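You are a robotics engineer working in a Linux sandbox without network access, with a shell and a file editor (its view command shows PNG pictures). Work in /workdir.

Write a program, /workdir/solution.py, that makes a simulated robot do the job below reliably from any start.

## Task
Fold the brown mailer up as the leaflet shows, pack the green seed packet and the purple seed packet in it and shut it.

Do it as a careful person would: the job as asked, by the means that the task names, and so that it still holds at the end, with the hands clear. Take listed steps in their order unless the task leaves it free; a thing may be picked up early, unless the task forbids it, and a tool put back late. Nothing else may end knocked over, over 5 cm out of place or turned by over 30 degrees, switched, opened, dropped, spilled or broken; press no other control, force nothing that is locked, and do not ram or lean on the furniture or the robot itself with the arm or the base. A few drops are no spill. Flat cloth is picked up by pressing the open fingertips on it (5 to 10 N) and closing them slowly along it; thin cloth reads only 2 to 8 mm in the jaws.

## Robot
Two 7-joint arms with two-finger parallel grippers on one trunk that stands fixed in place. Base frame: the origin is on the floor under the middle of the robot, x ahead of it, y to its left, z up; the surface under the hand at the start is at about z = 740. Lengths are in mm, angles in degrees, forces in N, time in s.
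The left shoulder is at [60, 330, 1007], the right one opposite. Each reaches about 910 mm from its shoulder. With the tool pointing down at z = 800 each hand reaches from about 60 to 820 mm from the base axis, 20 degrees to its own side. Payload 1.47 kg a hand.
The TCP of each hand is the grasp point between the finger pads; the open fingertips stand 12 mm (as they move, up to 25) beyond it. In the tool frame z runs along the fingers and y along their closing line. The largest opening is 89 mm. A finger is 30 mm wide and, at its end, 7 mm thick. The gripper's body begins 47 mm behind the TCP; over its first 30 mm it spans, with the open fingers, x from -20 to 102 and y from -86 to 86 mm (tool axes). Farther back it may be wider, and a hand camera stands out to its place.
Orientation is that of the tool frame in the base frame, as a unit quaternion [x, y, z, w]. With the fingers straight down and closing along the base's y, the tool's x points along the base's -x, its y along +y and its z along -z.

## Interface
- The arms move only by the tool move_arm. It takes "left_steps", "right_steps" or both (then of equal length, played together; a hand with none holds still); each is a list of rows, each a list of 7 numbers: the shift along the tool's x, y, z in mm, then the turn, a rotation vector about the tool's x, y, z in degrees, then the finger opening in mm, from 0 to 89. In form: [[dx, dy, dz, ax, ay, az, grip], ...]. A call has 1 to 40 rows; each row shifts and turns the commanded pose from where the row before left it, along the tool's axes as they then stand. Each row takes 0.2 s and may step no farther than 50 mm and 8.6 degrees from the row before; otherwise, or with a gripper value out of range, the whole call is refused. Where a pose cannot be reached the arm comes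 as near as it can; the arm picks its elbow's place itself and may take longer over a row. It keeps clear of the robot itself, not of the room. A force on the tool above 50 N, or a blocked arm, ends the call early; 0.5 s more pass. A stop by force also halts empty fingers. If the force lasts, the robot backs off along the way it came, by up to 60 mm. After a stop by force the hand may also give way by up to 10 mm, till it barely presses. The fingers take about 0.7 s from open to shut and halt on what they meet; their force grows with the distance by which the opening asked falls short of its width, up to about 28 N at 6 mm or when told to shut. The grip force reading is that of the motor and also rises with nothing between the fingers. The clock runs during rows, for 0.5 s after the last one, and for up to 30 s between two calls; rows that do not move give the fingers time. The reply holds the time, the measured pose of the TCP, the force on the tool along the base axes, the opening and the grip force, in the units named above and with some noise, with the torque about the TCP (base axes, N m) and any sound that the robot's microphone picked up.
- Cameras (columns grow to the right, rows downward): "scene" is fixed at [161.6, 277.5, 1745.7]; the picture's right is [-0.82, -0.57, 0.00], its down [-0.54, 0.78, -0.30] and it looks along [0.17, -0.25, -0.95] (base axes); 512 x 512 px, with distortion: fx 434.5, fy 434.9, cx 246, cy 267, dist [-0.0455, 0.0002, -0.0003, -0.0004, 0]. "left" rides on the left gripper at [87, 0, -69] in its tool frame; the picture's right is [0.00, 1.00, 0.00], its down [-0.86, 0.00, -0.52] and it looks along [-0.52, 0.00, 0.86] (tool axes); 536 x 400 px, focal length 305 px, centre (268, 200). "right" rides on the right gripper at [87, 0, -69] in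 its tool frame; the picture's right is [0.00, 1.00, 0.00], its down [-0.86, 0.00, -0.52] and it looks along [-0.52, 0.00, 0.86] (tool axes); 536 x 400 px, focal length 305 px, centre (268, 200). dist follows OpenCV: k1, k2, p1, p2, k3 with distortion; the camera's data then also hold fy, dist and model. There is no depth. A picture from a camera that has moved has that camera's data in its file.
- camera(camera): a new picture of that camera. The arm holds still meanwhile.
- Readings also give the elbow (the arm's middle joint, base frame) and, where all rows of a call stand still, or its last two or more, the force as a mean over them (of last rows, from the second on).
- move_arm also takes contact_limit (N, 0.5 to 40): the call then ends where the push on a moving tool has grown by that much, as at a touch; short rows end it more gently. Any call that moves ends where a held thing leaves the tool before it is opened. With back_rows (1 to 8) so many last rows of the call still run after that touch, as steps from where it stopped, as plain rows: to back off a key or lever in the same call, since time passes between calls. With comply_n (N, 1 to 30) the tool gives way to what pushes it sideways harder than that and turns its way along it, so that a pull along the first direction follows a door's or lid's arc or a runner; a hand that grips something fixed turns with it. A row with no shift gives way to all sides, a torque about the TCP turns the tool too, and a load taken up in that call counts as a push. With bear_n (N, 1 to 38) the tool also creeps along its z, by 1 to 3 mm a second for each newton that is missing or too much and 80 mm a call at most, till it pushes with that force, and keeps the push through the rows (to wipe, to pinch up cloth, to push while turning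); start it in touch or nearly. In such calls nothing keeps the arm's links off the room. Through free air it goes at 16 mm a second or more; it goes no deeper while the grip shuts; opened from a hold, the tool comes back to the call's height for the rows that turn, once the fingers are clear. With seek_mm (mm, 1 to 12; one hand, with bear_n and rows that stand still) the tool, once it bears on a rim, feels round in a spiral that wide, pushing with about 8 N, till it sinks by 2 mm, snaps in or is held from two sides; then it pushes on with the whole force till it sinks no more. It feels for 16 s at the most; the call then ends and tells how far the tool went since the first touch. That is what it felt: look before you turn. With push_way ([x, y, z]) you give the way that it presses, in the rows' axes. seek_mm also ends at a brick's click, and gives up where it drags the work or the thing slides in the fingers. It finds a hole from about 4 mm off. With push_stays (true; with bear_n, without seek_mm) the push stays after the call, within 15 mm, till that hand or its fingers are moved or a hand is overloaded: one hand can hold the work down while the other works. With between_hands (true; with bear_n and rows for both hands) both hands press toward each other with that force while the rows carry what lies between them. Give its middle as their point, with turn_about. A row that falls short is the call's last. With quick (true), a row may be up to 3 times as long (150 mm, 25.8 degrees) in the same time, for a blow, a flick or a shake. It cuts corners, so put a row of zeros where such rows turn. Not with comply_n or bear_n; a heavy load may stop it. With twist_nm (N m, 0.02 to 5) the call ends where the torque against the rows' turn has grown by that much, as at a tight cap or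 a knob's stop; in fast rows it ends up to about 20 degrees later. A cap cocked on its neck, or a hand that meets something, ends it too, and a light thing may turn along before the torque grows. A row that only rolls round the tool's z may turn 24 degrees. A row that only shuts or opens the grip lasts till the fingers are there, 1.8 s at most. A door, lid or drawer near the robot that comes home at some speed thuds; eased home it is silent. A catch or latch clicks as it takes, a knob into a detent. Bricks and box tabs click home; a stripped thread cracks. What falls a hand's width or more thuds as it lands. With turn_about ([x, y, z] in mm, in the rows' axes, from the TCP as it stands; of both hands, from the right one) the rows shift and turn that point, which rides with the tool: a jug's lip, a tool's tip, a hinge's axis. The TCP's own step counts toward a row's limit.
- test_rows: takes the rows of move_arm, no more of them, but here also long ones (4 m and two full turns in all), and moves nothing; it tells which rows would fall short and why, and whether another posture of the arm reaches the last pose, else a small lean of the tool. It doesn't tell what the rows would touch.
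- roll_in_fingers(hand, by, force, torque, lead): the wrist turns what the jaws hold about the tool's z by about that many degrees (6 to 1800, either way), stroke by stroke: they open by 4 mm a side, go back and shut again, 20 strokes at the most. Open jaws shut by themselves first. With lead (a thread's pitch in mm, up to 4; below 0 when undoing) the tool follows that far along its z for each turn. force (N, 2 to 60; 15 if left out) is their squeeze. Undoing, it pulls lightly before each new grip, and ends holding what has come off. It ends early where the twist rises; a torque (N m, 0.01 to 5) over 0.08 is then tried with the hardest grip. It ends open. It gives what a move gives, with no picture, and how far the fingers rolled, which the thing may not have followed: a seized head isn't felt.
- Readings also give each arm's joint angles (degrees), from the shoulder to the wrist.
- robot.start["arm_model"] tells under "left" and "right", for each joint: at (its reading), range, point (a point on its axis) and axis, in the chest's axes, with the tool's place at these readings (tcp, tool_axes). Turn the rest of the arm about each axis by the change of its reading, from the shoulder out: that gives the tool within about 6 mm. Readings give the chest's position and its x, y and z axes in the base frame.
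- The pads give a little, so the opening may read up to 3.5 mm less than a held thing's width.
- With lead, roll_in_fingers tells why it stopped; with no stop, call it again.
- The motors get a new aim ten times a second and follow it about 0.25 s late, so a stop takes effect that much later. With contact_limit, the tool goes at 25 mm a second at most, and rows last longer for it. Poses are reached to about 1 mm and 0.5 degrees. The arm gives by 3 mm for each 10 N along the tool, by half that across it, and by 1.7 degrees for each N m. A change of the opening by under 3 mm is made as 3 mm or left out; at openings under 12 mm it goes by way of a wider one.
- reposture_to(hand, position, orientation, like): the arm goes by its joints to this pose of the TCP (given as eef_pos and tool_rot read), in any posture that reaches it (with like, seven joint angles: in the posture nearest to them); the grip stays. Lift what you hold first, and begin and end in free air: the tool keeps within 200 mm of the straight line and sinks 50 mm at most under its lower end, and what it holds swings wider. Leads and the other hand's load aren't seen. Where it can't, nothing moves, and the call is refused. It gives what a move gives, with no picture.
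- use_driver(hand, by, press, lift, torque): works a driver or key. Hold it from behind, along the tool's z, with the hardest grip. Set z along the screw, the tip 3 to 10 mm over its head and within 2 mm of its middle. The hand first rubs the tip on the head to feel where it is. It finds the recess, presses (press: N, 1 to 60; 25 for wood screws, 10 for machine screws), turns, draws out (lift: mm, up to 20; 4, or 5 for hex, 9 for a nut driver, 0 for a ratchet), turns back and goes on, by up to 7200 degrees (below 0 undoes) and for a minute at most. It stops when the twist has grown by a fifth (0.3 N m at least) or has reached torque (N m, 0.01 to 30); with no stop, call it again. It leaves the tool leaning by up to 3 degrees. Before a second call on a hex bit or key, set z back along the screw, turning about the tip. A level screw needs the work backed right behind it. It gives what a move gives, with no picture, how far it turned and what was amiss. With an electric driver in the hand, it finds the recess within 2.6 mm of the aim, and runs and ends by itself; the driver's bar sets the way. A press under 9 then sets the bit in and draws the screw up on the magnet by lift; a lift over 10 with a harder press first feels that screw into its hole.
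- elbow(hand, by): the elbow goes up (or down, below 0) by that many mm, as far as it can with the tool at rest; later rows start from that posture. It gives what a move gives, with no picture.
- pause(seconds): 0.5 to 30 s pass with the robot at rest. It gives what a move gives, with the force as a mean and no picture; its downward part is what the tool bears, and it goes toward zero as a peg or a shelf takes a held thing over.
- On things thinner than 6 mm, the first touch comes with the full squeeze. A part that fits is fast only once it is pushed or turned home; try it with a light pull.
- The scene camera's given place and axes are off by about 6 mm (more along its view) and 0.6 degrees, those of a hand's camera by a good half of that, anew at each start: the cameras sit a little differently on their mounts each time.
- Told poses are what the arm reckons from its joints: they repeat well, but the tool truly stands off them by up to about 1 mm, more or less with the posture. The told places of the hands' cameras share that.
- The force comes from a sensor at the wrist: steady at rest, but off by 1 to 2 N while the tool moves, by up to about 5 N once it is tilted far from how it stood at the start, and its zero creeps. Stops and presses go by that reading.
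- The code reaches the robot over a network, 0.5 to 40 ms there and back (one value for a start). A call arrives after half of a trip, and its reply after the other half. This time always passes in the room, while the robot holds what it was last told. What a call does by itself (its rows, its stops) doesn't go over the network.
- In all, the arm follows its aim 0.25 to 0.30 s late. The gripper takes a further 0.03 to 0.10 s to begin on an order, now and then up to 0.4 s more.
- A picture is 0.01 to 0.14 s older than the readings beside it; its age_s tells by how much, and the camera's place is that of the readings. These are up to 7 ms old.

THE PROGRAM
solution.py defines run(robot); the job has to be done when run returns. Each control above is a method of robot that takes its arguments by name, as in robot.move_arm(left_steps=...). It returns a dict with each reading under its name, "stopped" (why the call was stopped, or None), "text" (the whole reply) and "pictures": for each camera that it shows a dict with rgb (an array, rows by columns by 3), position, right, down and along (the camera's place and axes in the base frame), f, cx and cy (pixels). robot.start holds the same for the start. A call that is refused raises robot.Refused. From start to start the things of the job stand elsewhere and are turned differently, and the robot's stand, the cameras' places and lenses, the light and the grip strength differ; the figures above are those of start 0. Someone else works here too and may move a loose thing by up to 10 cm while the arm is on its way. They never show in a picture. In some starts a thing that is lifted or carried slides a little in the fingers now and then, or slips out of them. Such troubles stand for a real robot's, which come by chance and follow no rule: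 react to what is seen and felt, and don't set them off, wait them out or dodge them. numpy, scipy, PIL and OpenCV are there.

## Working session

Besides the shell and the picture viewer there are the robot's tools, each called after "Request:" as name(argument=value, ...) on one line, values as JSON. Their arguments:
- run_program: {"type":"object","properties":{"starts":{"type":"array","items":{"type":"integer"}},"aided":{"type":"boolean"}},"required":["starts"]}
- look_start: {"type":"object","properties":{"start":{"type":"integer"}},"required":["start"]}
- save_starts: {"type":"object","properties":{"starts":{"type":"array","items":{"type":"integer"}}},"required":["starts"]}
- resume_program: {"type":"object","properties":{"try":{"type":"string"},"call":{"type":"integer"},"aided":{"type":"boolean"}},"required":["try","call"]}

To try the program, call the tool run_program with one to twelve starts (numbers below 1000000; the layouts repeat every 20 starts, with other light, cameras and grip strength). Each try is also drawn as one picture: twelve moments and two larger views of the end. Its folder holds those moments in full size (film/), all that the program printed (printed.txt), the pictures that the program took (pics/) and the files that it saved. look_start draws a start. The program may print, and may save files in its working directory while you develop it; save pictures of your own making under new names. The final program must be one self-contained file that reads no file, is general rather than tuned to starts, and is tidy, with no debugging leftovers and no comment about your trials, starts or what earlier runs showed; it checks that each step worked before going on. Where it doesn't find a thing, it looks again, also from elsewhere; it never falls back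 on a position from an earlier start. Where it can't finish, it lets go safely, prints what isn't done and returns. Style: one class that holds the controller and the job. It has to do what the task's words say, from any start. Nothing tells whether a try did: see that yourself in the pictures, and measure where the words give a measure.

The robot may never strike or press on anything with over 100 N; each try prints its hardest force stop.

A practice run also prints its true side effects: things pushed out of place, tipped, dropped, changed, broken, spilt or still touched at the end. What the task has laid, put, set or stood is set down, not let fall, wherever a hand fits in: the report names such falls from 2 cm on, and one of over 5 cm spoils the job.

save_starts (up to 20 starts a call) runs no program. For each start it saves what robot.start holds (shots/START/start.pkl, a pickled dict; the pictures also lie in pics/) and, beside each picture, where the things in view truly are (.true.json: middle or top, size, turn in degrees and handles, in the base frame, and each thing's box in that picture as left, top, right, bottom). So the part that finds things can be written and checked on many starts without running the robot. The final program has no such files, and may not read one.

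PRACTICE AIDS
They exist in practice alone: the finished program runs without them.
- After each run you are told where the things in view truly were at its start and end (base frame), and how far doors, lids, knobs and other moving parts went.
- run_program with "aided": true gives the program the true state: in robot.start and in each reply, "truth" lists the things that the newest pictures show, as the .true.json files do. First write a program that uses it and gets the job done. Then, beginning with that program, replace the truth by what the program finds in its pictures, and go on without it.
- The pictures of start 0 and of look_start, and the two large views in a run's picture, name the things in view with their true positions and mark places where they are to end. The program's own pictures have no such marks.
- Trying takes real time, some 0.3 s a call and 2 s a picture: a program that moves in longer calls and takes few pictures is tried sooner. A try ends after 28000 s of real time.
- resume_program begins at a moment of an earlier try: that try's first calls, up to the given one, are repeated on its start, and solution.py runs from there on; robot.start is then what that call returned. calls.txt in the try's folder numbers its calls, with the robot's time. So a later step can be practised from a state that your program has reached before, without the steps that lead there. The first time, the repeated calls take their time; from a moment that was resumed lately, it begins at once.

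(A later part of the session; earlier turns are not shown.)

```bash
cd /workdir; cat src/c_motion.py; cat dev/e7.py
```

```text
class Packer:
    """The controller and the job. A step that doesn't work out raises RuntimeError."""

    def __init__(self, robot):
        self.robot = robot
        self.reading = robot.start
        self.arms = {hand: self.read_arm(hand) for hand in SIGN}
        self.aim = {hand: self.measured(hand) for hand in SIGN}
        self.zero = {hand: np.zeros(3) for hand in SIGN}
        self.duty = dict.fromkeys(SIGN)
        self.load = dict.fromkeys(SIGN)
        self.clicks = 0
        self.white = {hand: np.ones(3) for hand in SIGN}
        self.mount = {hand: np.zeros(6) for hand in SIGN}
        self.table = 740.0
        self.survey_views = []
        self.blocked = np.ones(MAP_POINTS.shape[:2], bool)
        self.support = ~self.blocked
        self.heights = np.full(self.blocked.shape, 120.0)
        self.place = None
        self.angles = dict.fromkeys(NAMES, 0.0)
        self.packets = {}
        self.packed = []
        self.done = set()
        self.shunned = []

    # ------------------------------------------------------------------------- kinematics

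    def read_arm(self, hand):
        model = self.robot.start['arm_model'][hand]
        chest, axes = vec(*self.robot.start['chest position']), np.array(self.robot.start['chest axes'])
        return dict(at=vec(*model['at']), range=np.array(model['range']),
                    point=np.array(model['point']) @ axes + chest, axis=unit(np.array(model['axis']) @ axes),
                    tcp=vec(*model['tcp']) @ axes + chest, tool=(np.array(model['tool_axes']) @ axes).T)

    def forward(self, hand, joints):
        """TCPs, tool axes, and points and directions of the joints' axes, for rows of joint angles."""
        arm = self.arms[hand]
        rotation, shift = np.tile(np.eye(3), (len(joints), 1, 1)), np.zeros((len(joints), 3))
        points, axes = [], []
        for point, axis, angle in zip(arm['point'], arm['axis'], (joints - arm['at']).T):
            points.append(rotation @ point + shift)
            axes.append(rotation @ axis)
            rotation = rotation @ turn(axis, angle)
            shift = points[-1] - rotation @ point
        return rotation @ arm['tcp'] + shift, rotation @ arm['tool'], np.stack(points, 1), np.stack(axes, 1)

    def solve(self, hand, positions, tools):
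        """Joint angles with the elbow up for rows of tool poses, and the degrees they have to spare."""
        arm = self.arms[hand]
        joints = np.tile(vec(0, 0, 0, 110, 0, 70, 0), (len(positions), 1))
        joints[:, 0] = bearing(positions - 250 * tools[:, :, 2] - arm['point'][0]) * np.sign(arm['axis'][0, 2])
        _, now, _, axes = self.forward(hand, joints)
        joints[:, 6] = np.degrees(np.arctan2(dot(np.cross(now[:, :, 0], tools[:, :, 0]), axes[:, 6]),
                                             dot(now[:, :, 0], tools[:, :, 0])))
        used = [0, 1, 3, 4, 5, 6]
        for _ in range(16):
            tcp, now, points, axes = self.forward(hand, joints)
            miss = np.c_[(positions - tcp) / 300, Rotation.from_matrix(tools @ now.transpose(0, 2, 1)).as_rotvec()]
            slopes = np.concatenate([np.cross(axes, tcp[:, None] - points) / 300, axes], 2)[:, used]
            change = np.degrees(np.linalg.solve(slopes @ slopes.transpose(0, 2, 1) + 1e-3 * np.eye(6),
                                                slopes @ miss[..., None])[..., 0])
            joints[:, used] += change * np.minimum(1, 20 / (np.abs(change).max(1, keepdims=True) + 1e-9))
        joints[:, 6] = wrap(joints[:, 6])
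        # The elbow must not come straight, nor the wrist in line with the forearm.
        low = np.maximum(arm['range'][:, 0], (-180, -180, -180, 22, -180, 5, -180))
        spare = np.minimum(joints - low, arm['range'][:, 1] - joints).min(1)
        wrist_out = np.linalg.norm((points[:, 4:] - arm['point'][0])[..., :2], axis=-1).min(1)
        sound = (np.linalg.norm(miss, axis=1) < 0.01) & (wrist_out > 150) & (points[:, 4:, 0].min(1) > 60)
        return joints, np.where(sound, spare, -1)

    def spare(self, hand, poses):
        return self.solve(hand, np.array([p[0] for p in poses]), np.array([p[1] for p in poses]))[1]

    def joints(self, hand):
        return vec(*self.reading[hand + '_joint angles'])

    def forearm(self, hand, joints):
        """Points along the forearm and the wrist, for rows of joint angles."""
        _, _, points, axes = self.forward(hand, joints)
        up = axes[:, 4:5] * np.sign(dot(axes[:, 4:5], points[:, 3:4] - points[:, 4:5]))[..., None]
        return np.concatenate([points[:, 4:5] + np.arange(0, 301, 60)[:, None] * up, points[:, 6:]], 1)

    # ----------------------------------------------------------------------------- moving

    def measured(self, hand):
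        return (vec(*self.reading[hand + '_eef_pos']), Rotation.from_quat(self.reading[hand + '_tool_rot']).as_matrix(),
                float(np.clip(self.reading[hand + '_width'], 0, 89)))

    def world(self, pose, place=None):
        x, y, yaw = self.place if place is None else place
        return moved(swung(pose, np.zeros(3), turn(Z, yaw)), (x, y, self.table))

    def local(self, pose):
        x, y, yaw = self.place
        return swung(moved(pose, -vec(x, y, self.table)), np.zeros(3), turn(Z, -yaw))

    def tare(self, hand):
        self.zero[hand] = vec(*self.reading[hand + '_wrist_force'])

    def force(self, hand):
        """The force on a hand since it was tared, in the mailer's axes."""
        return turn(Z, -self.place[2]) @ (vec(*self.reading[hand + '_wrist_force']) - self.zero[hand])

    def move(self, paths, step=30, sweep=8, rest=0, limit=None):
        """Leads hands together through base-frame poses. False if a push of limit N ended it."""
        ends = {hand: [self.aim[hand]] for hand in paths}
        for goals in zip(*paths.values()):
            count = max(steps_between(way[-1], goal, step, sweep) for way, goal in zip(ends.values(), goals))
            for way, goal in zip(ends.values(), goals):
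                way += between(way[-1], goal, count)
        ends = {hand: way[1:] + way[-1:] * rest for hand, way in ends.items()}
        options = {} if limit is None else {'contact_limit': limit}
        while any(ends.values()):
            rows = {hand + '_steps': [
                [*map(float, a[1].T @ (b[0] - a[0])), *map(float, turn_between(a[1], b[1])), float(b[2])]
                for a, b in zip([self.aim[hand]] + way, way[:40])] for hand, way in ends.items()}
            self.reading = self.robot.move_arm(**rows, **options)
            self.clicks += 'click' in self.reading['text']
            why = self.reading['stopped'] or ('out of reach' in self.reading['text'] and 'a pose is out of reach')
            row = re.search(r'row (\d+)', why or '')
            played = int(row.group(1)) if row else 40
            self.aim.update({hand: way[:played][-1] for hand, way in ends.items()})
            if why:
                rest_of_way = {hand: way[played - 1:] or way[-1:] for hand, way in ends.items()}
                return not self.after_stop(why, paths, limit) and self.move(rest_of_way, step, sweep, 0, limit)
            ends = {hand: way[40:] for hand, way in ends.items()}
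        return True

    def after_stop(self, why, moving, limit):
        """A stop takes the push off both hands: renews the holder's. True if it was a touch."""
        meant = dict(self.aim)
        self.aim = {hand: opened(self.measured(hand), meant[hand][2]) for hand in SIGN}
        touch = bool(limit) and 'changed' in why
        if 'held thing left' in why:
            if any(self.load[hand] for hand in moving):
                raise RuntimeError('the packet slipped out of the fingers')
        elif not touch:
            raise RuntimeError(why)
        for hand in SIGN:
            if self.duty[hand] and hand not in moving:
                self.move({hand: [meant[hand]]})
        return touch

    def go(self, hand, poses, **options):
        """Leads a hand through mailer-frame poses."""
        return self.move({hand: [self.world(pose) for pose in poses]}, **options)

    def ease(self, hand, poses, limit=12, **options):
        """The same, where nothing should resist."""
        if not self.go(hand, poses, limit=limit, **options):
            raise RuntimeError(f'the {hand} hand met something in its way')

    def nudge(self, hand, shift, **options):
        return self.go(hand, [moved(self.local(self.aim[hand]), shift)], **options)

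    def set_grip(self, hand, opening):
        self.move({hand: [opened(self.aim[hand], opening)]}, rest=3)
        return self.reading[hand + '_width']

    def bear(self, hand, push, level=True):
        """Creeps until the hand presses down with that force; with level, without a side force."""
        give = vec(0.15 * level, 0.15 * level, 0.28)
        for _ in range(8):
            miss = push * Z - self.force(hand)
            if abs(miss[2]) < max(1, 0.15 * push) and np.abs(miss * give).max() < 0.7:
                return
            self.nudge(hand, np.clip(-give * miss, -4, 4))
        if abs(push - self.force(hand)[2]) > max(2, 0.4 * push):
            raise RuntimeError(f'the {hand} hand found nothing to press on')

    def clearances(self, hand, poses):
        """For each base-frame pose: the room to the mailer, the other hand, its arm and the table."""
        other = OTHER[hand]
        mailer = np.zeros((1, 3)) if self.place is None else mailer_points(self.shape())
        fellow, links = hand_boxes(self.aim[other]), self.forearm(other, self.joints(other)[None])[0]
        joints, spare = self.solve(hand, np.array([p[0] for p in poses]), np.array([p[1] for p in poses]))
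        heights = self.with_packets(self.heights)
        for pose, own_links, degrees in zip(poses, self.forearm(hand, joints), spare):
            boxes = hand_boxes(pose)
            if self.load[hand]:
                held = (pose[0] + 17 * pose[1][:, 2], PACKET / 2, pose[1] @ turn(Y, 15))
                boxes = [np.concatenate([part, [extra]]) for part, extra in zip(boxes, held)]
            corners = box_points(boxes, CORNERS)
            yield vec(box_distances(boxes, mailer).min(), box_distances(boxes, box_points(fellow)).min(),
                      arm_room(boxes, own_links, fellow, links) if degrees > 0 else -1000,
                      (corners[:, 2] - self.table - map_value(heights, corners)).min())

    def route(self, hand, goal):
        """A free way to a base-frame pose, or None. The wrist turns as its joints allow."""
        start, first = self.aim[hand], self.joints(hand)
        last, spare = self.solve(hand, goal[0][None], goal[1][None])
        at_start, at_goal = self.clearances(hand, [start, goal])
        if spare[0] < 3 or (at_goal[:3] < (0, 0, 12)).any():
            return None

        def free(way):
            # A hand that starts or ends in a tight spot may be as close on its way out or in.
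            poses = [p for a, b in zip([start] + way, way) for p in between(a, b, steps_between(a, b, 25, 15))]
            for pose, room in zip(poses, self.clearances(hand, poses)):
                allowed = [ends - 3 + 0.15 * np.linalg.norm(pose[0] - end[0])
                           for ends, end in ((at_start, start), (at_goal, goal))]
                if (room < np.minimum(14, np.minimum(*allowed))).any():
                    return False
            return True

        shares = np.linspace(0, 1, 11)
        tools = self.forward(hand, first + shares[:, None] * (last - first))[1]
        tools = [start[1], *Rotation.from_matrix(tools[1:-1]).as_matrix(), goal[1]]
        for back, height, aside in ((0, 0, 0), (0, 110, 0), (0, 180, 0), (70, 0, 0), (70, 180, 0), (0, 260, 0),
                                    (0, 180, 110), (70, 260, 0), (70, 180, 110), (0, 260, 110), (70, 260, 110),
                                    (0, 320, 0), (0, 320, 110), (70, 260, 220), (0, 320, 220)):
            out, into = (moved(p, -back * (p[0][2] < self.table + 180) * p[1][:, 2]) for p in (start, goal))
            a, b = (p + max(0, self.table + height - p[2]) * Z for p in (out[0], into[0]))
            bulge = aside * unit((self.arms[hand]['point'][0] - (a + b) / 2) * (0.3, 1, 0))
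            way = [(a + k * (b - a) + min(1, 4 * k, 4 - 4 * k) * bulge, tool, goal[2] if k else start[2])
                   for k, tool in zip(shares, tools)]
            way = [out, *way, into, goal]
            if free(way):
                return [pose for pose, before in zip(way, [start] + way)
                        if np.linalg.norm(pose[0] - before[0]) > 0.1 or pose[1] is not before[1]] or [goal]
        return None

    def travel(self, hand, *goals):
        """Takes a hand through free air to the first of the base-frame poses that it can get to."""
        for _ in range(2):
            way = next(filter(None, (self.route(hand, goal) for goal in goals)), None)
            if way:
                self.move({hand: way}, step=25 if self.load[hand] else 45, sweep=8.5)
                self.straighten(hand, way[-1])
                self.aim[hand] = opened(self.measured(hand), way[-1][2])
                return
            if self.duty[OTHER[hand]]:
                break
            self.withdraw(OTHER[hand])
        if self.place is not None:
            self.shunned.append(self.place)
        raise RuntimeError(f'the {hand} hand finds no free way')

    def straighten(self, hand, pose):
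        """Takes the arm by its joints to a pose in free air, unless its elbow is up there already."""
        position, axes, _ = pose
        joints = self.solve(hand, position[None], axes[None])[0][0]
        if np.abs(joints - self.joints(hand)).max() > 30 and not self.load[hand]:
            self.reading = self.robot.reposture_to(
                hand=hand, position=position.tolist(), like=joints.tolist(),
                orientation=Rotation.from_matrix(axes).as_quat().tolist())
            self.aim[hand] = opened(pose, self.aim[hand][2])

    def home(self, hand):
        return vec(330, 420 * SIGN[hand], self.table + 330), down(0), self.aim[hand][2]

    def withdraw(self, hand):
        """Takes an idle hand up and out of the way."""
        goal = self.home(hand)
        way = self.route(hand, goal) if np.linalg.norm(self.aim[hand][0] - goal[0]) > 5 else None
        if way:
            self.move({hand: way}, step=45, sweep=8.5)

    def back_off(self):
        """Lets go of everything and draws both hands out of the work, for a fresh try."""
        for hand in sorted(SIGN, key=lambda h: self.duty[h] is not None):
            try:
                self.aim[hand] = opened(self.measured(hand), self.aim[hand][2])
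                if self.load[hand] and self.reading[hand + '_width'] > 10:
                    self.move({hand: [moved(self.aim[hand], (self.table - self.aim[hand][0][2]) * Z)]}, limit=4)
                    self.set_grip(hand, 62)
                elif self.aim[hand][2] < 10 and self.reading[hand + '_width'] > 1.5:
                    self.set_grip(hand, self.reading[hand + '_width'] + 18)
                self.load[hand] = self.duty[hand] = None
                position, axes, _ = self.aim[hand]
                if position[2] < self.table + 200:
                    self.move({hand: [moved(self.aim[hand], 35 * Z - 50 * axes[:, 2])]}, step=12)
            except (RuntimeError, self.robot.Refused) as trouble:
                print(f'backing off: {trouble}')
            self.load[hand] = self.duty[hand] = None
SIDE = {1: 'left', -1: 'right'}
def pinch_fw(c, s, v=45):
    h = SIDE[s]; R = lean(90 * s, 15) @ down(90 * s)
    c.posture(h, c.T((-53, (v + 25) * s, 120), R, 36))
    c.go(**{h: [c.T((-53, (v + 12) * s, 75), R, 36), c.T((-53, v * s, 28), R, 36), c.T((-49, v * s, 28), R, 14)]}); c.tare(h)
    c.go(**{h: (*c.cmd[h], 0)}, hold=3)
    c.settle(h, (0, 0, 8), C=(0, 0, .28))
def ear_pose(c, s, w, e, r=None):
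    "w: -1 front, +1 back"
    R = lean(90 * s, 45) @ down(180)
    if e <= 90 and r is None: r = 34; a = r * sind(e) - 1.5 * cosd(e) - 15
    else: r = r or np.interp(e, (90, 130), (22, 30)); a = r * sind(e) - 1.5 * cosd(e) + 15
    b = r * cosd(e) + 1.5 * sind(e)
    return c.T((w * (49 - a), s * (75 + b + 4.2), 10), R, 0)
def ear(c, s, w, top=165, wait=0):
    h = SIDE[s]; at = lambda e: ear_pose(c, s, w, e); mv = lambda T, *d: (T[0] + c.F[1] @ V(*d), *T[1:])
    T = mv(at(0), w * 26, 0, 0)
    c.go(**{h: [mv(T, 0, 25 * s, 70), T]}); c.tare(h)
    c.go(**{h: [at(e) for e in range(0, 91, 10)]}, step=10); c.show(h)
    c.go(**{h: [at(e) for e in range(95, top - 14, 10)]}, step=10); c.show(h)
    c.go(**{h: at(top)}, step=10); c.show(h)
    if wait: c.r.pause(seconds=wait); c.show(h)
    c.go(**{h: [at(e) for e in range(top - 10, 94, -10)] + [mv(at(95), 0, 15 * s, 5), mv(at(95), 0, 60 * s, 70)]}, step=15); c.show(h)
def carry(c, h, x, y, a):
    c.shift(h, (0, 0, 3))
    p, R = c.cmd[h]; o, M = c.F; c.frame(x, y, a); o2, M2 = c.F
    c.go(**{h: (o2 + M2 @ M.T @ (p - o), M2 @ M.T @ R, 0)}, step=15)
    c.settle(h, (0, 0, 8), C=(0, 0, .28))
D=lambda a: V(cosd(a),sind(a))
def chain(t,b):
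    p=[V(78.5,1.5)]; 
    for L,a in ((61,t),(6.5,t+b/2),(58,t+b)): p.append(p[-1]+L*D(a))
    return p
FING=np.array([(0,0),(6,0),(12,8),(12,40),(35,60),(25,68),(0,40)],float)
def fingers(tip,l,W):
    y=D(-l); h=D(90-l)      # y outward, h toward the body ; tip = inner finger's tip centre
    inner=[tip+(3-a)*y+b*h for a,b in FING]; outer=[tip+(3+W+a)*y+b*h for a,b in FING]
    c=tip+(3+W/2)*y; t=tipz(W)+47
    body=[c+a*y+b*h for a,b in ((-50,t),(50,t),(50,t+70),(-50,t+70))]
    return [np.array(x) for x in (inner,outer,body)]
def unpinch(c, s):
    h = SIDE[s]; c.shift(h, (0, 0, 2))
    c.go(**{h: (*c.cmd[h], 30)}, hold=3); c.shift(h, (0, 20 * s, 90))

def key(t, b, r, l, W=None):
    p = chain(t, b); f = t + b; n = D(f - 90); tip = p[2] + r * D(f)
    I = np.vstack([x[:3] for x in fingers(tip, l, 0)[:2 if W == 0 else 1]])
    tip = tip + n * (1.5 - ((I - p[2]) @ n).min())
    if W is None: W = (80.5 - tip[0]) * cosd(l) - (64 - tip[1]) * sind(l) - 3
    return tip, l, W
KA = [(25,15,40),(45,15,40),(65,15,40),(85,15,38),(90,35,38),(90,60,38),(90,85,38),(90,100,38)]
KB = [(55,45,35,0,60),(70,60,35,0,60),(85,75,35,0,66),(90,92,35,0,66),(90,108,36,0,60),(90,120,40,0,46),(90,132,44,-2),(90,145,47,-5),(90,158,48,-7)]
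def side(c, s, u=-16):
    h, o = SIDE[s], SIDE[-s]
    def pose(tip, l, W):
        R = lean(90 * s, l) @ down(180)
        return c.T((u, tip[0] * s, tip[1]), R, float(W), c.padoff(R, W + 6, (0, -s, 0)))
    c.go(**{h: [pose((220, 100), 45, 0), pose((220, 26), 45, 0)]}); c.tare(h)
    p, R = c.cmd[o]; O, M = c.F; piv = O + M @ V(0, -78.5 * s, 0)
    def tilt(a):
        A = M @ Rx(a * s) @ M.T
        return piv + A @ (p - piv) + V(0, 0, 2 * (a > 0)), A @ R, 0
    c.go(**{o: tilt(10)}, turn=3)
    c.go(**{h: pose((187, 26), 45, 0)}, step=10)
    c.go(**{o: tilt(0), h: pose(*key(*KA[0], 45, 0))}, turn=3); c.settle(o, (0, 0, 12), C=(0, 0, .28)); c.show(h)
    for k in (KA[1:4], KA[4:6], KA[6:]):
        c.go(**{h: [pose(*key(*x, 45, 0)) for x in k]}, step=10); c.show(h)
    c.r.pause(seconds=5)
    c.go(**{h: [pose(*key(*x, 45, 0)) for x in KA[-2:3:-1]] + [pose((130, 95), 45, 0), pose((170, 130), 45, 0)]}, step=15); c.show(h)
    c.posture(h, pose((160, 160), 0, 60))
    roll(c, s, u)
def roll(c, s, u=-16):
    h = SIDE[s]
    def pose(tip, l, W):
        R = lean(90 * s, l) @ down(180)
        return c.T((u, tip[0] * s, tip[1]), R, float(W), c.padoff(R, W + 6, (0, -s, 0)))
    c.go(**{h: pose((145, 88), 0, 60)}); c.tare(h); c.verbose = not c.dry
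    c.go(**{h: [pose(*key(*k)) for k in KB[:5]]}, step=10); c.show(h)
    for k in KB[5:]: c.go(**{h: pose(*key(*k))}, step=8, turn=4); c.show(h)
    mid = lambda v, l: (c.T((u, v * s, 18), lean(90 * s, l) @ down(180), 14)[:2] + (0,))
    c.go(**{h: (*c.cmd[h], 0)}, hold=3); c.show(h)
    for v, l in ((73.5, -3.5), (75, 0)):
        c.go(**{h: mid(v, l)}, turn=2, hold=1); c.show(h)
    c.go(**{h: (*c.cmd[h], 25)}, hold=3); c.show(h)
    c.up(h, 70); c.show(h)
def seat(c, s):
    h = SIDE[s]; R = down(180)
    c.go(**{h: c.T((-10, 74 * s, 80), R, 0)}, hold=3); c.tare(h)
    c.go(**{h: c.T((-10, 74 * s, 65), R, 0)}, step=8)
    c.settle(h, (0, 0, 22), C=(0, 0, .3), tol=2); print([k for k in c.last if 'left' not in k and 'right' not in k])
    c.up(h, 60); c.show(h)
def run(robot):
    c = Ctl(robot); c.frame(432, 115, 15)
    if c.dry: c.posture('left', c.T((0, 170, 160), down(180), 0)); pinch_fw(c, -1, 40)
    c.grip['right'] = 0
    roll(c, 1); c.verbose = False; seat(c, 1); c.show('right')
```

```bash
cd /workdir; cat dev/tail.py; cat dev/mk2.py; ls runs/046_start3 runs/046_start3/film; tail -40 runs/046_start3/log.txt | cut -c1-260
```

```text
# ======================================================================= development harness
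import base64, pickle, time, traceback, zlib
np.set_printoptions(precision=1, suppress=True, linewidth=200)
TRUE_NAME = {'lid wing': 'wing', 'wall top': 'rim', 'outer wall': 'wall', 'tuck flap': 'flap', 'tuck': 'flap'}
SHORT = lambda n: ''.join(w[0] for w in n.split()).upper().replace('LW', 'LWi' if 'wing' in n else 'LW').replace('RW', 'RWi' if 'wing' in n else 'RW')


def digest(truth):
    things = truth['things'] if isinstance(truth, dict) else (truth or [])
    out = dict(angles={}, packets=[], place=None)
    for t in things:
        n = t['name']
        if n == 'brown mailer':
            out['place'] = vec(*t['centre'][:2], wrap(t['yaw'] + 90)); out['tilt'] = t['tilt']
        elif n == 'seed packet':
            out['packets'].append((*t['centre'], t['yaw'] + 90, t['tilt']))
        elif n.startswith('brown mailer') and 'now' in t:
            n = n[13:]
            for a, b in TRUE_NAME.items():
                n = n.replace(a, b)
            out['angles'][n] = t['now']
    return out


class Proxy:
    def __init__(s, robot, n):
        s.r, s.n, s.start, s.Refused, s.truth, s.t, s.log = robot, n, robot.start, robot.Refused, None, 0, []

    def __getattr__(s, name):
        def call(**k):
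            s.n += 1
            r = getattr(s.r, name)(**k)
            s.t = r.get('time_s', s.t)
            if name == 'camera':
                s.truth = r.get('truth')
            else:
                import inspect
                where = '<'.join(f.function for f in inspect.stack(0)[1:6] if f.function not in ('move', 'go', 'nudge', 'perform', 'run', 'job'))
                s.log.append(f"{s.n} {s.t:.0f}s {where} " + ' | '.join(
                    f"{h[0]} {vec(*r[h + '_eef_pos'])} w{r[h + '_width']:.1f} F{vec(*r[h + '_wrist_force'])}" for h in SIGN) + f" {r.get('stopped') or ''} {'CLICK' * ('click' in r['text'])}")
                if r.get('stopped') and 'contact_limit' not in k or 'heard' in r['text'] or 'out of reach' in r['text']:
                    t = r['text']
                    print(f"  [{s.n}] {where}: stopped={r.get('stopped')}", t[t.find('heard'):][:40].split('\n')[0] if 'heard' in t else '', t[:200] if 'out of reach' in t else '')
            return r
        return call


class Dev(Packer):
    KEYS = ('arms', 'aim', 'zero', 'duty', 'load', 'clicks', 'white', 'mount', 'table', 'blocked', 'support', 'heights', 'place', 'angles', 'packets', 'packed', 'done')

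    def read_arm(self, hand):
        return None if STATE else super().read_arm(hand)

    def snap(self, hand):
        view = super().snap(hand)
        view['n'] = self.robot.n
        self.seen.append(dict(n=self.robot.n, hand=hand, hands=view['hands'], truth=digest(self.robot.truth), poses={h: self.measured(h) for h in SIGN},
                              **pickle.loads(pickle.dumps({k: getattr(self, k) for k in ('place', 'angles', 'mount', 'white', 'table', 'packets', 'packed', 'load')}))))
        return view

    def fit(self, *a, **k):
        self.q = super().fit(*a, **k)
        return self.q

    def compare(self, text):
        t = digest(self.robot.truth)
        text += f' q={self.q:.2f} at {self.place}'
        if t['place'] is not None:
            text += f" err {self.place - t['place']}" + (f" tilt {t['tilt']}" if t['tilt'] else '')
        text += ' ' + ' '.join(f"{SHORT(n)}={self.angles[n]:.0f}/{a:.0f}" for n, a in t['angles'].items() if abs(self.angles[n] - a) > 3.5 or n in self.asked)
        if not t['angles']:
            text += ' '.join(f"{SHORT(n)}={self.angles[n]:.0f}" for n in self.asked)
        print(text)

    def glance(self, hand, *folds):
        ok = super().glance(hand, *folds)
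        self.asked = [f[0] for f in folds]
        self.seen[-1]['folds'] = folds
        self.compare(f"  [{self.robot.n}] {hand[0]} {'sees' if ok else 'FAILS'}")
        return ok

    def move(self, paths, *a, **k):
        r = super().move(paths, *a, **k)
        import inspect
        stack = [f.function for f in inspect.stack(0)[1:9]]
        if PEEK and set(stack) & set(PEEK) and not {'travel', 'withdraw', 'look', 'pinch', 'bring'} & set(stack):
            hand = next(iter(paths))
            self.robot.camera(camera=hand); t = digest(self.robot.truth); self.seen.append(dict(n=self.robot.n, hand=hand, truth=t, hands=[hand_boxes(self.measured(h)) for h in SIGN],
                **pickle.loads(pickle.dumps({k: getattr(self, k) for k in ('place', 'angles', 'mount', 'white', 'table', 'packets', 'packed', 'load')}))))
            now = {SHORT(n): round(a) for n, a in t['angles'].items()}
            if t['place'] is not None:
                now['at'] = (*np.round(t['place']).astype(int).tolist(), t['tilt'])
            new = {k: v for k, v in now.items() if self.peeked.get(k) != v}; self.peeked.update(now)
            p = self.local(self.measured(hand))
            print(f"    {self.robot.n} {hand[0]} tip{p[0] + p[1][:, 2] * reach(p[2])} w{p[2]:.1f} F{self.force(hand)}", *(f'{k}={v}' for k, v in sorted(new.items())))
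        return r

    def calibrate(self):
        try:
            super().calibrate()
        finally:
            self.asked = []
            self.compare(f"  calibrated table {self.table:.1f} {self.mount['left']} {self.mount['right']}")

    def bring(self, place):
        print(f'  [{self.robot.n}] bring {self.place} -> {place} by {self.carriers(place)}')
        super().bring(place)

    def park(self, colour, *a):
        print(f'  [{self.robot.n}] park {colour} from {self.packets[colour]}')
        super().park(colour, *a)
        print(f'  [{self.robot.n}] parked at {self.packets[colour]}', digest(self.robot.truth)['packets'])

    def slide_in_hand(self, hand):
        r = super().slide_in_hand(hand)
        print(f'  [{self.robot.n}] in hand {vec(*r)}', digest(self.robot.truth)['packets'])
        return r

    def back_off(self):
        print('    ', ' < '.join(f'{f.name}:{f.lineno}' for f in traceback.extract_tb(__import__('sys').exc_info()[2])[:0:-1] if f.name != 'call'), f'[{self.robot.n}]')
        self.fails += 1
        if self.fails > MAX_FAILS:
            raise KeyboardInterrupt
        super().back_off()

    def job(self):
        self.seen, self.fails, self.asked, self.q, first = [], 0, [], 0, 0
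        self.peeked = {}
        if STATE:
            state = pickle.loads(zlib.decompress(base64.b64decode(STATE)))
            first, self.robot.n = state.pop('step'), state.pop('n')
            self.__dict__.update(state)
        try:
            for i, (title, step) in list(enumerate(self.steps()))[first:LAST + 1]:
                print(f'== {i} {title} call {self.robot.n} t={self.robot.t:.0f} cpu={time.process_time():.0f}')
                if not self.perform(title, step):
                    print('GAVE UP'); break
                if self.robot.log[-1].split()[0] != str(self.robot.n):
                    self.reading = self.robot.pause(seconds=0.5)
                pickle.dump({**{k: getattr(self, k) for k in self.KEYS}, 'step': i + 1, 'n': self.robot.n}, open(f'state{i + 1}.pkl', 'wb'))
                if i == 0:
                    print('  packets', self.packets, 'white', self.white)
            else:
                if LAST >= len(self.steps()) - 1:
                    for hand in SIGN:
                        self.withdraw(hand)
                    print(f'ALL DONE t={self.robot.t:.0f} cpu={time.process_time():.0f}')
        except KeyboardInterrupt:
            print('too many failures')
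        except Exception:
            print(traceback.format_exc())
        pickle.dump(self.seen, open('seen.pkl', 'wb'))
        open('log.txt', 'w').write('\n'.join(self.robot.log) + '\n')


def run(robot):
    Dev(Proxy(robot, 0)).job()
"""mk2.py [last=N] [fails=N] [from=RUN:STEP] | final : builds solution.py"""
import sys, glob, zlib, base64, pickle
o = dict(a.split('=') for a in sys.argv[1:] if '=' in a)
src = ''.join(open(f'/workdir/src/{n}.py').read() for n in ('a_geometry', 'b_poses', 'c_motion', 'd2_finding', 'd_vision', 'e_job'))
if 'final' not in sys.argv:
    state = None
    if 'from' in o:
        run, step = o['from'].split(':'); raw = open(glob.glob(f'/workdir/runs/{run}*/state{step}.pkl')[0], 'rb').read()
        state = base64.b64encode(zlib.compress(raw)).decode(); print('resume', glob.glob(f'/workdir/runs/{run}*/state{step}.pkl')[0], 'call', pickle.loads(raw)['n'])
    src += f"\nLAST = {o.get('last', 99)}\nMAX_FAILS = {o.get('fails', 0)}\nPEEK = {o['peek'].split(',') if 'peek' in o else None}\nSTATE = {state!r}\n" + open('/workdir/dev/tail.py').read()
open('/workdir/solution.py', 'w').write(src); compile(src, 's', 'exec')
runs/046_start3:
calls.txt
film
film.png
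log.txt
pics
printed.txt
seen.pkl
solution.py

runs/046_start3/film:
00_0s.png
01_32s.png
02_65s.png
03_91s.png
04_115s.png
05_144s.png
06_208s.png
07_263s.png
08_334s.png
09_414s.png
10_547s.png
11_639s.png
300 562s fold_side l [318.5 249.1 803.4] w0.0 F[-0.2  0.4 -1.1] | r [367.6   9.  790.8] w2.8 F[-0.4 -1.6  7.3]  
302 562s bear l [318.5 249.1 803.4] w0.0 F[-0.4  0.5 -0.8] | r [367.7   9.1 790.8] w2.8 F[-1.9 -3.1 10.2]  
304 563s bear l [318.4 249.1 803.5] w0.0 F[-0.4  0.5 -0.7] | r [367.7   9.1 790.8] w3.2 F[-1.4 -2.5 11.6]  
306 566s fold_side l [338.5 192.8 857.1] w0.0 F[-0.5  0.5 -0.6] | r [367.7   9.3 790.8] w2.8 F[-1.2 -2.4 11.4]  
308 571s ease<fold_side l [367.1 115.1 825.6] w0.0 F[-0.8  1.7  3.6] | r [367.8   9.4 790.7] w3.2 F[-1.2 -1.5 10. ]  
310 576s fold_side<<module> l [367.1 114.6 825.1] w0.0 F[0.  0.7 2.1] | r [367.9   9.5 790.7] w2.8 F[-1.1 -1.5 11. ]  
311 579s fold_side l [320.8 243.4 885.4] w0.0 F[ 0.  -0.1 -0.6] | r [367.9   9.5 790.7] w2.8 F[-0.9 -1.5 10.7]  
313 584s travel<look<fold_side l [374.5 111.3 979.2] w0.0 F[ 0.2  0.1 -0.4] | r [367.8   9.5 790.6] w2.8 F[-0.5 -1.1  9.9]  
315 593s travel<fold_side l [319.5 238.7 903.3] w60.4 F[ 0.4  0.  -0.3] | r [367.9   9.7 790.5] w2.8 F[-1.1 -1.2 10.3]  
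316 594s straighten<travel<fold_side l [320.  239.5 903.6] w60.4 F[ 0.3  0.1 -0.3] | r [367.9   9.7 790.5] w2.8 F[-0.6 -0.7  9.6]  
317 596s fold_side l [323.6 229.3 849.1] w60.4 F[ 0.2 -0.1 -0.5] | r [367.9   9.7 790.5] w2.8 F[-0.6 -0.7 10.5]  
319 600s fold_side l [360.9 129.4 819.2] w60.4 F[0.9 0.9 2.1] | r [367.9   9.8 790.5] w2.8 F[-0.6 -1.   9.9]  
321 602s ease<fold_side l [362.7 124.1 789.3] w32.0 F[ 0.5 -0.2  2.1] | r [368.    9.4 790.4] w2.8 F[-0.2 -2.  10.5]  
323 604s set_grip<fold_side l [360.9 129.8 788.4] w13.2 F[-4.  12.6  6.3] | r [369.6   6.5 790.1] w2.8 F[ 1.3 -6.8 10.7]  
325 606s fold_side l [360.2 131.1 787.9] w9.2 F[-2.1 -0.6 11.1] | r [369.6   6.5 790.1] w2.8 F[ 1.  -6.4 10.5]  
327 606s fold_side l [360.2 131.1 787.9] w9.2 F[-2.4  1.9 16.1] | r [369.6   6.6 790.1] w2.8 F[ 1.6 -6.  10.2]  
329 607s fold_side l [360.3 131.2 787.9] w9.2 F[-4.3  3.2 21.5] | r [369.6   6.6 790.1] w2.8 F[ 1.9 -5.6  9.9]  
331 608s fold_side l [360.3 131.2 787.8] w9.6 F[-5.9  4.4 25.7] | r [369.6   6.6 790.1] w2.8 F[ 1.4 -6.  10.3]  
333 609s fold_side l [360.3 131.2 787.5] w9.6 F[-7.8  5.4 30.7] | r [369.6   6.6 790.1] w2.8 F[ 2.  -6.  10.1]  
335 610s fold_side l [360.8 131.3 785.7] w9.6 F[-7.7  5.8 31.3] | r [369.6   6.6 790.1] w2.8 F[ 2.  -5.6  9.8]  
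337 611s fold_side l [361.2 131.6 783.6] w9.6 F[-7.9  6.  31.1] | r [369.6   6.6 790.1] w2.8 F[ 1.6 -5.9 10.1]  
339 612s fold_side l [361.4 131.5 781.6] w9.6 F[-6.7  7.2 31.3] | r [369.6   6.6 790.1] w2.8 F[ 1.7 -6.  10.5]  
341 612s fold_side l [361.9 131.8 779.9] w9.6 F[-6.4  7.2 31.2] | r [369.6   6.6 790.1] w2.8 F[ 1.9 -6.  10. ]  
343 615s set_grip<fold_side l [360.9 132.7 779.7] w25.2 F[ 0.3 -0.6 -0.5] | r [368.5   8.8 790.3] w2.8 F[ 0.2 -2.   8.9]  
345 616s fold_side l [359.6 133.4 832.7] w25.2 F[-0.2  0.7  0. ] | r [368.   10.4 790.1] w2.8 F[0.1 0.9 7.6]  
347 618s set_grip<fold_side l [359.6 133.4 832.7] w0.0 F[ 0.2  0.3 -0.7] | r [368.   10.4 790.1] w2.8 F[-0.1  1.3  8.5]  
349 619s fold_side l [365.4 134.1 831.6] w0.0 F[ 0.2  0.3 -0.5] | r [368.   10.3 790.1] w2.8 F[0.2 1.2 7.5]  
351 620s bear l [365.8 133.  830.1] w0.0 F[-1.  -0.4  4.3] | r [367.9  10.3 790.1] w2.8 F[-0.1  1.   8.2]  
353 620s bear l [366.5 131.8 829.5] w0.0 F[-3.8 -1.6 11. ] | r [367.9  10.4 790.1] w2.8 F[0.3 0.8 7.5]  
355 621s bear l [367.  130.3 829.2] w0.0 F[-4.8 -2.9 16.3] | r [367.9  10.4 790.1] w2.8 F[0.2 1.3 7.1]  
357 622s bear l [367.2 129.8 829.1] w0.0 F[-6.1 -3.7 18.4] | r [367.9  10.4 790. ] w2.8 F[0.3 1.6 7.7]  
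359 623s bear l [367.7 129.  828.8] w0.0 F[-6.7 -4.2 20.3] | r [367.9  10.4 790. ] w2.8 F[0.4 1.6 6.8]  
361 624s bear l [368.  127.6 828.7] w0.0 F[-6.7 -5.4 25.3] | r [367.9  10.4 790. ] w2.8 F[0.8 1.9 6.8]  
363 624s bear l [368.3 127.2 828.5] w0.0 F[-7.9 -6.3 27.4] | r [367.9  10.5 789.9] w2.8 F[0.7 2.2 7.4]  
365 625s bear l [368.7 126.2 828.3] w0.0 F[-8.1 -6.7 28.9] | r [367.9  10.5 789.9] w2.8 F[0.9 2.1 6.9]  
367 626s bear l [368.9 125.8 828.2] w0.0 F[-7.4 -6.8 29.1] | r [367.9  10.6 789.9] w2.8 F[1.  2.  6.1]  
369 628s fold_side l [365.4 134.1 861.6] w0.0 F[ 0.1  0.1 -0.7] | r [368.   10.6 789.9] w2.8 F[-0.3  0.2  8.6]  
371 636s travel<look<fold_side l [373.8 111.  975.9] w0.0 F[ 0.2  0.1 -0.6] | r [367.9  10.5 789.8] w2.8 F[0.5 2.1 5.8]  
372 637s travel<look<fold_side l [374.7 110.1 979.1] w0.0 F[-0.3  0.4 -0.8] | r [367.9  10.5 789.8] w2.8 F[0.1 2.  6.5]  
373 639s straighten<travel<look<fold_side l [373.6 109.5 978.3] w0.0 F[ 0.2  0.2 -0.7] | r [367.9  10.5 789.8] w2.8 F[-0.4  0.1  8.6]  
```

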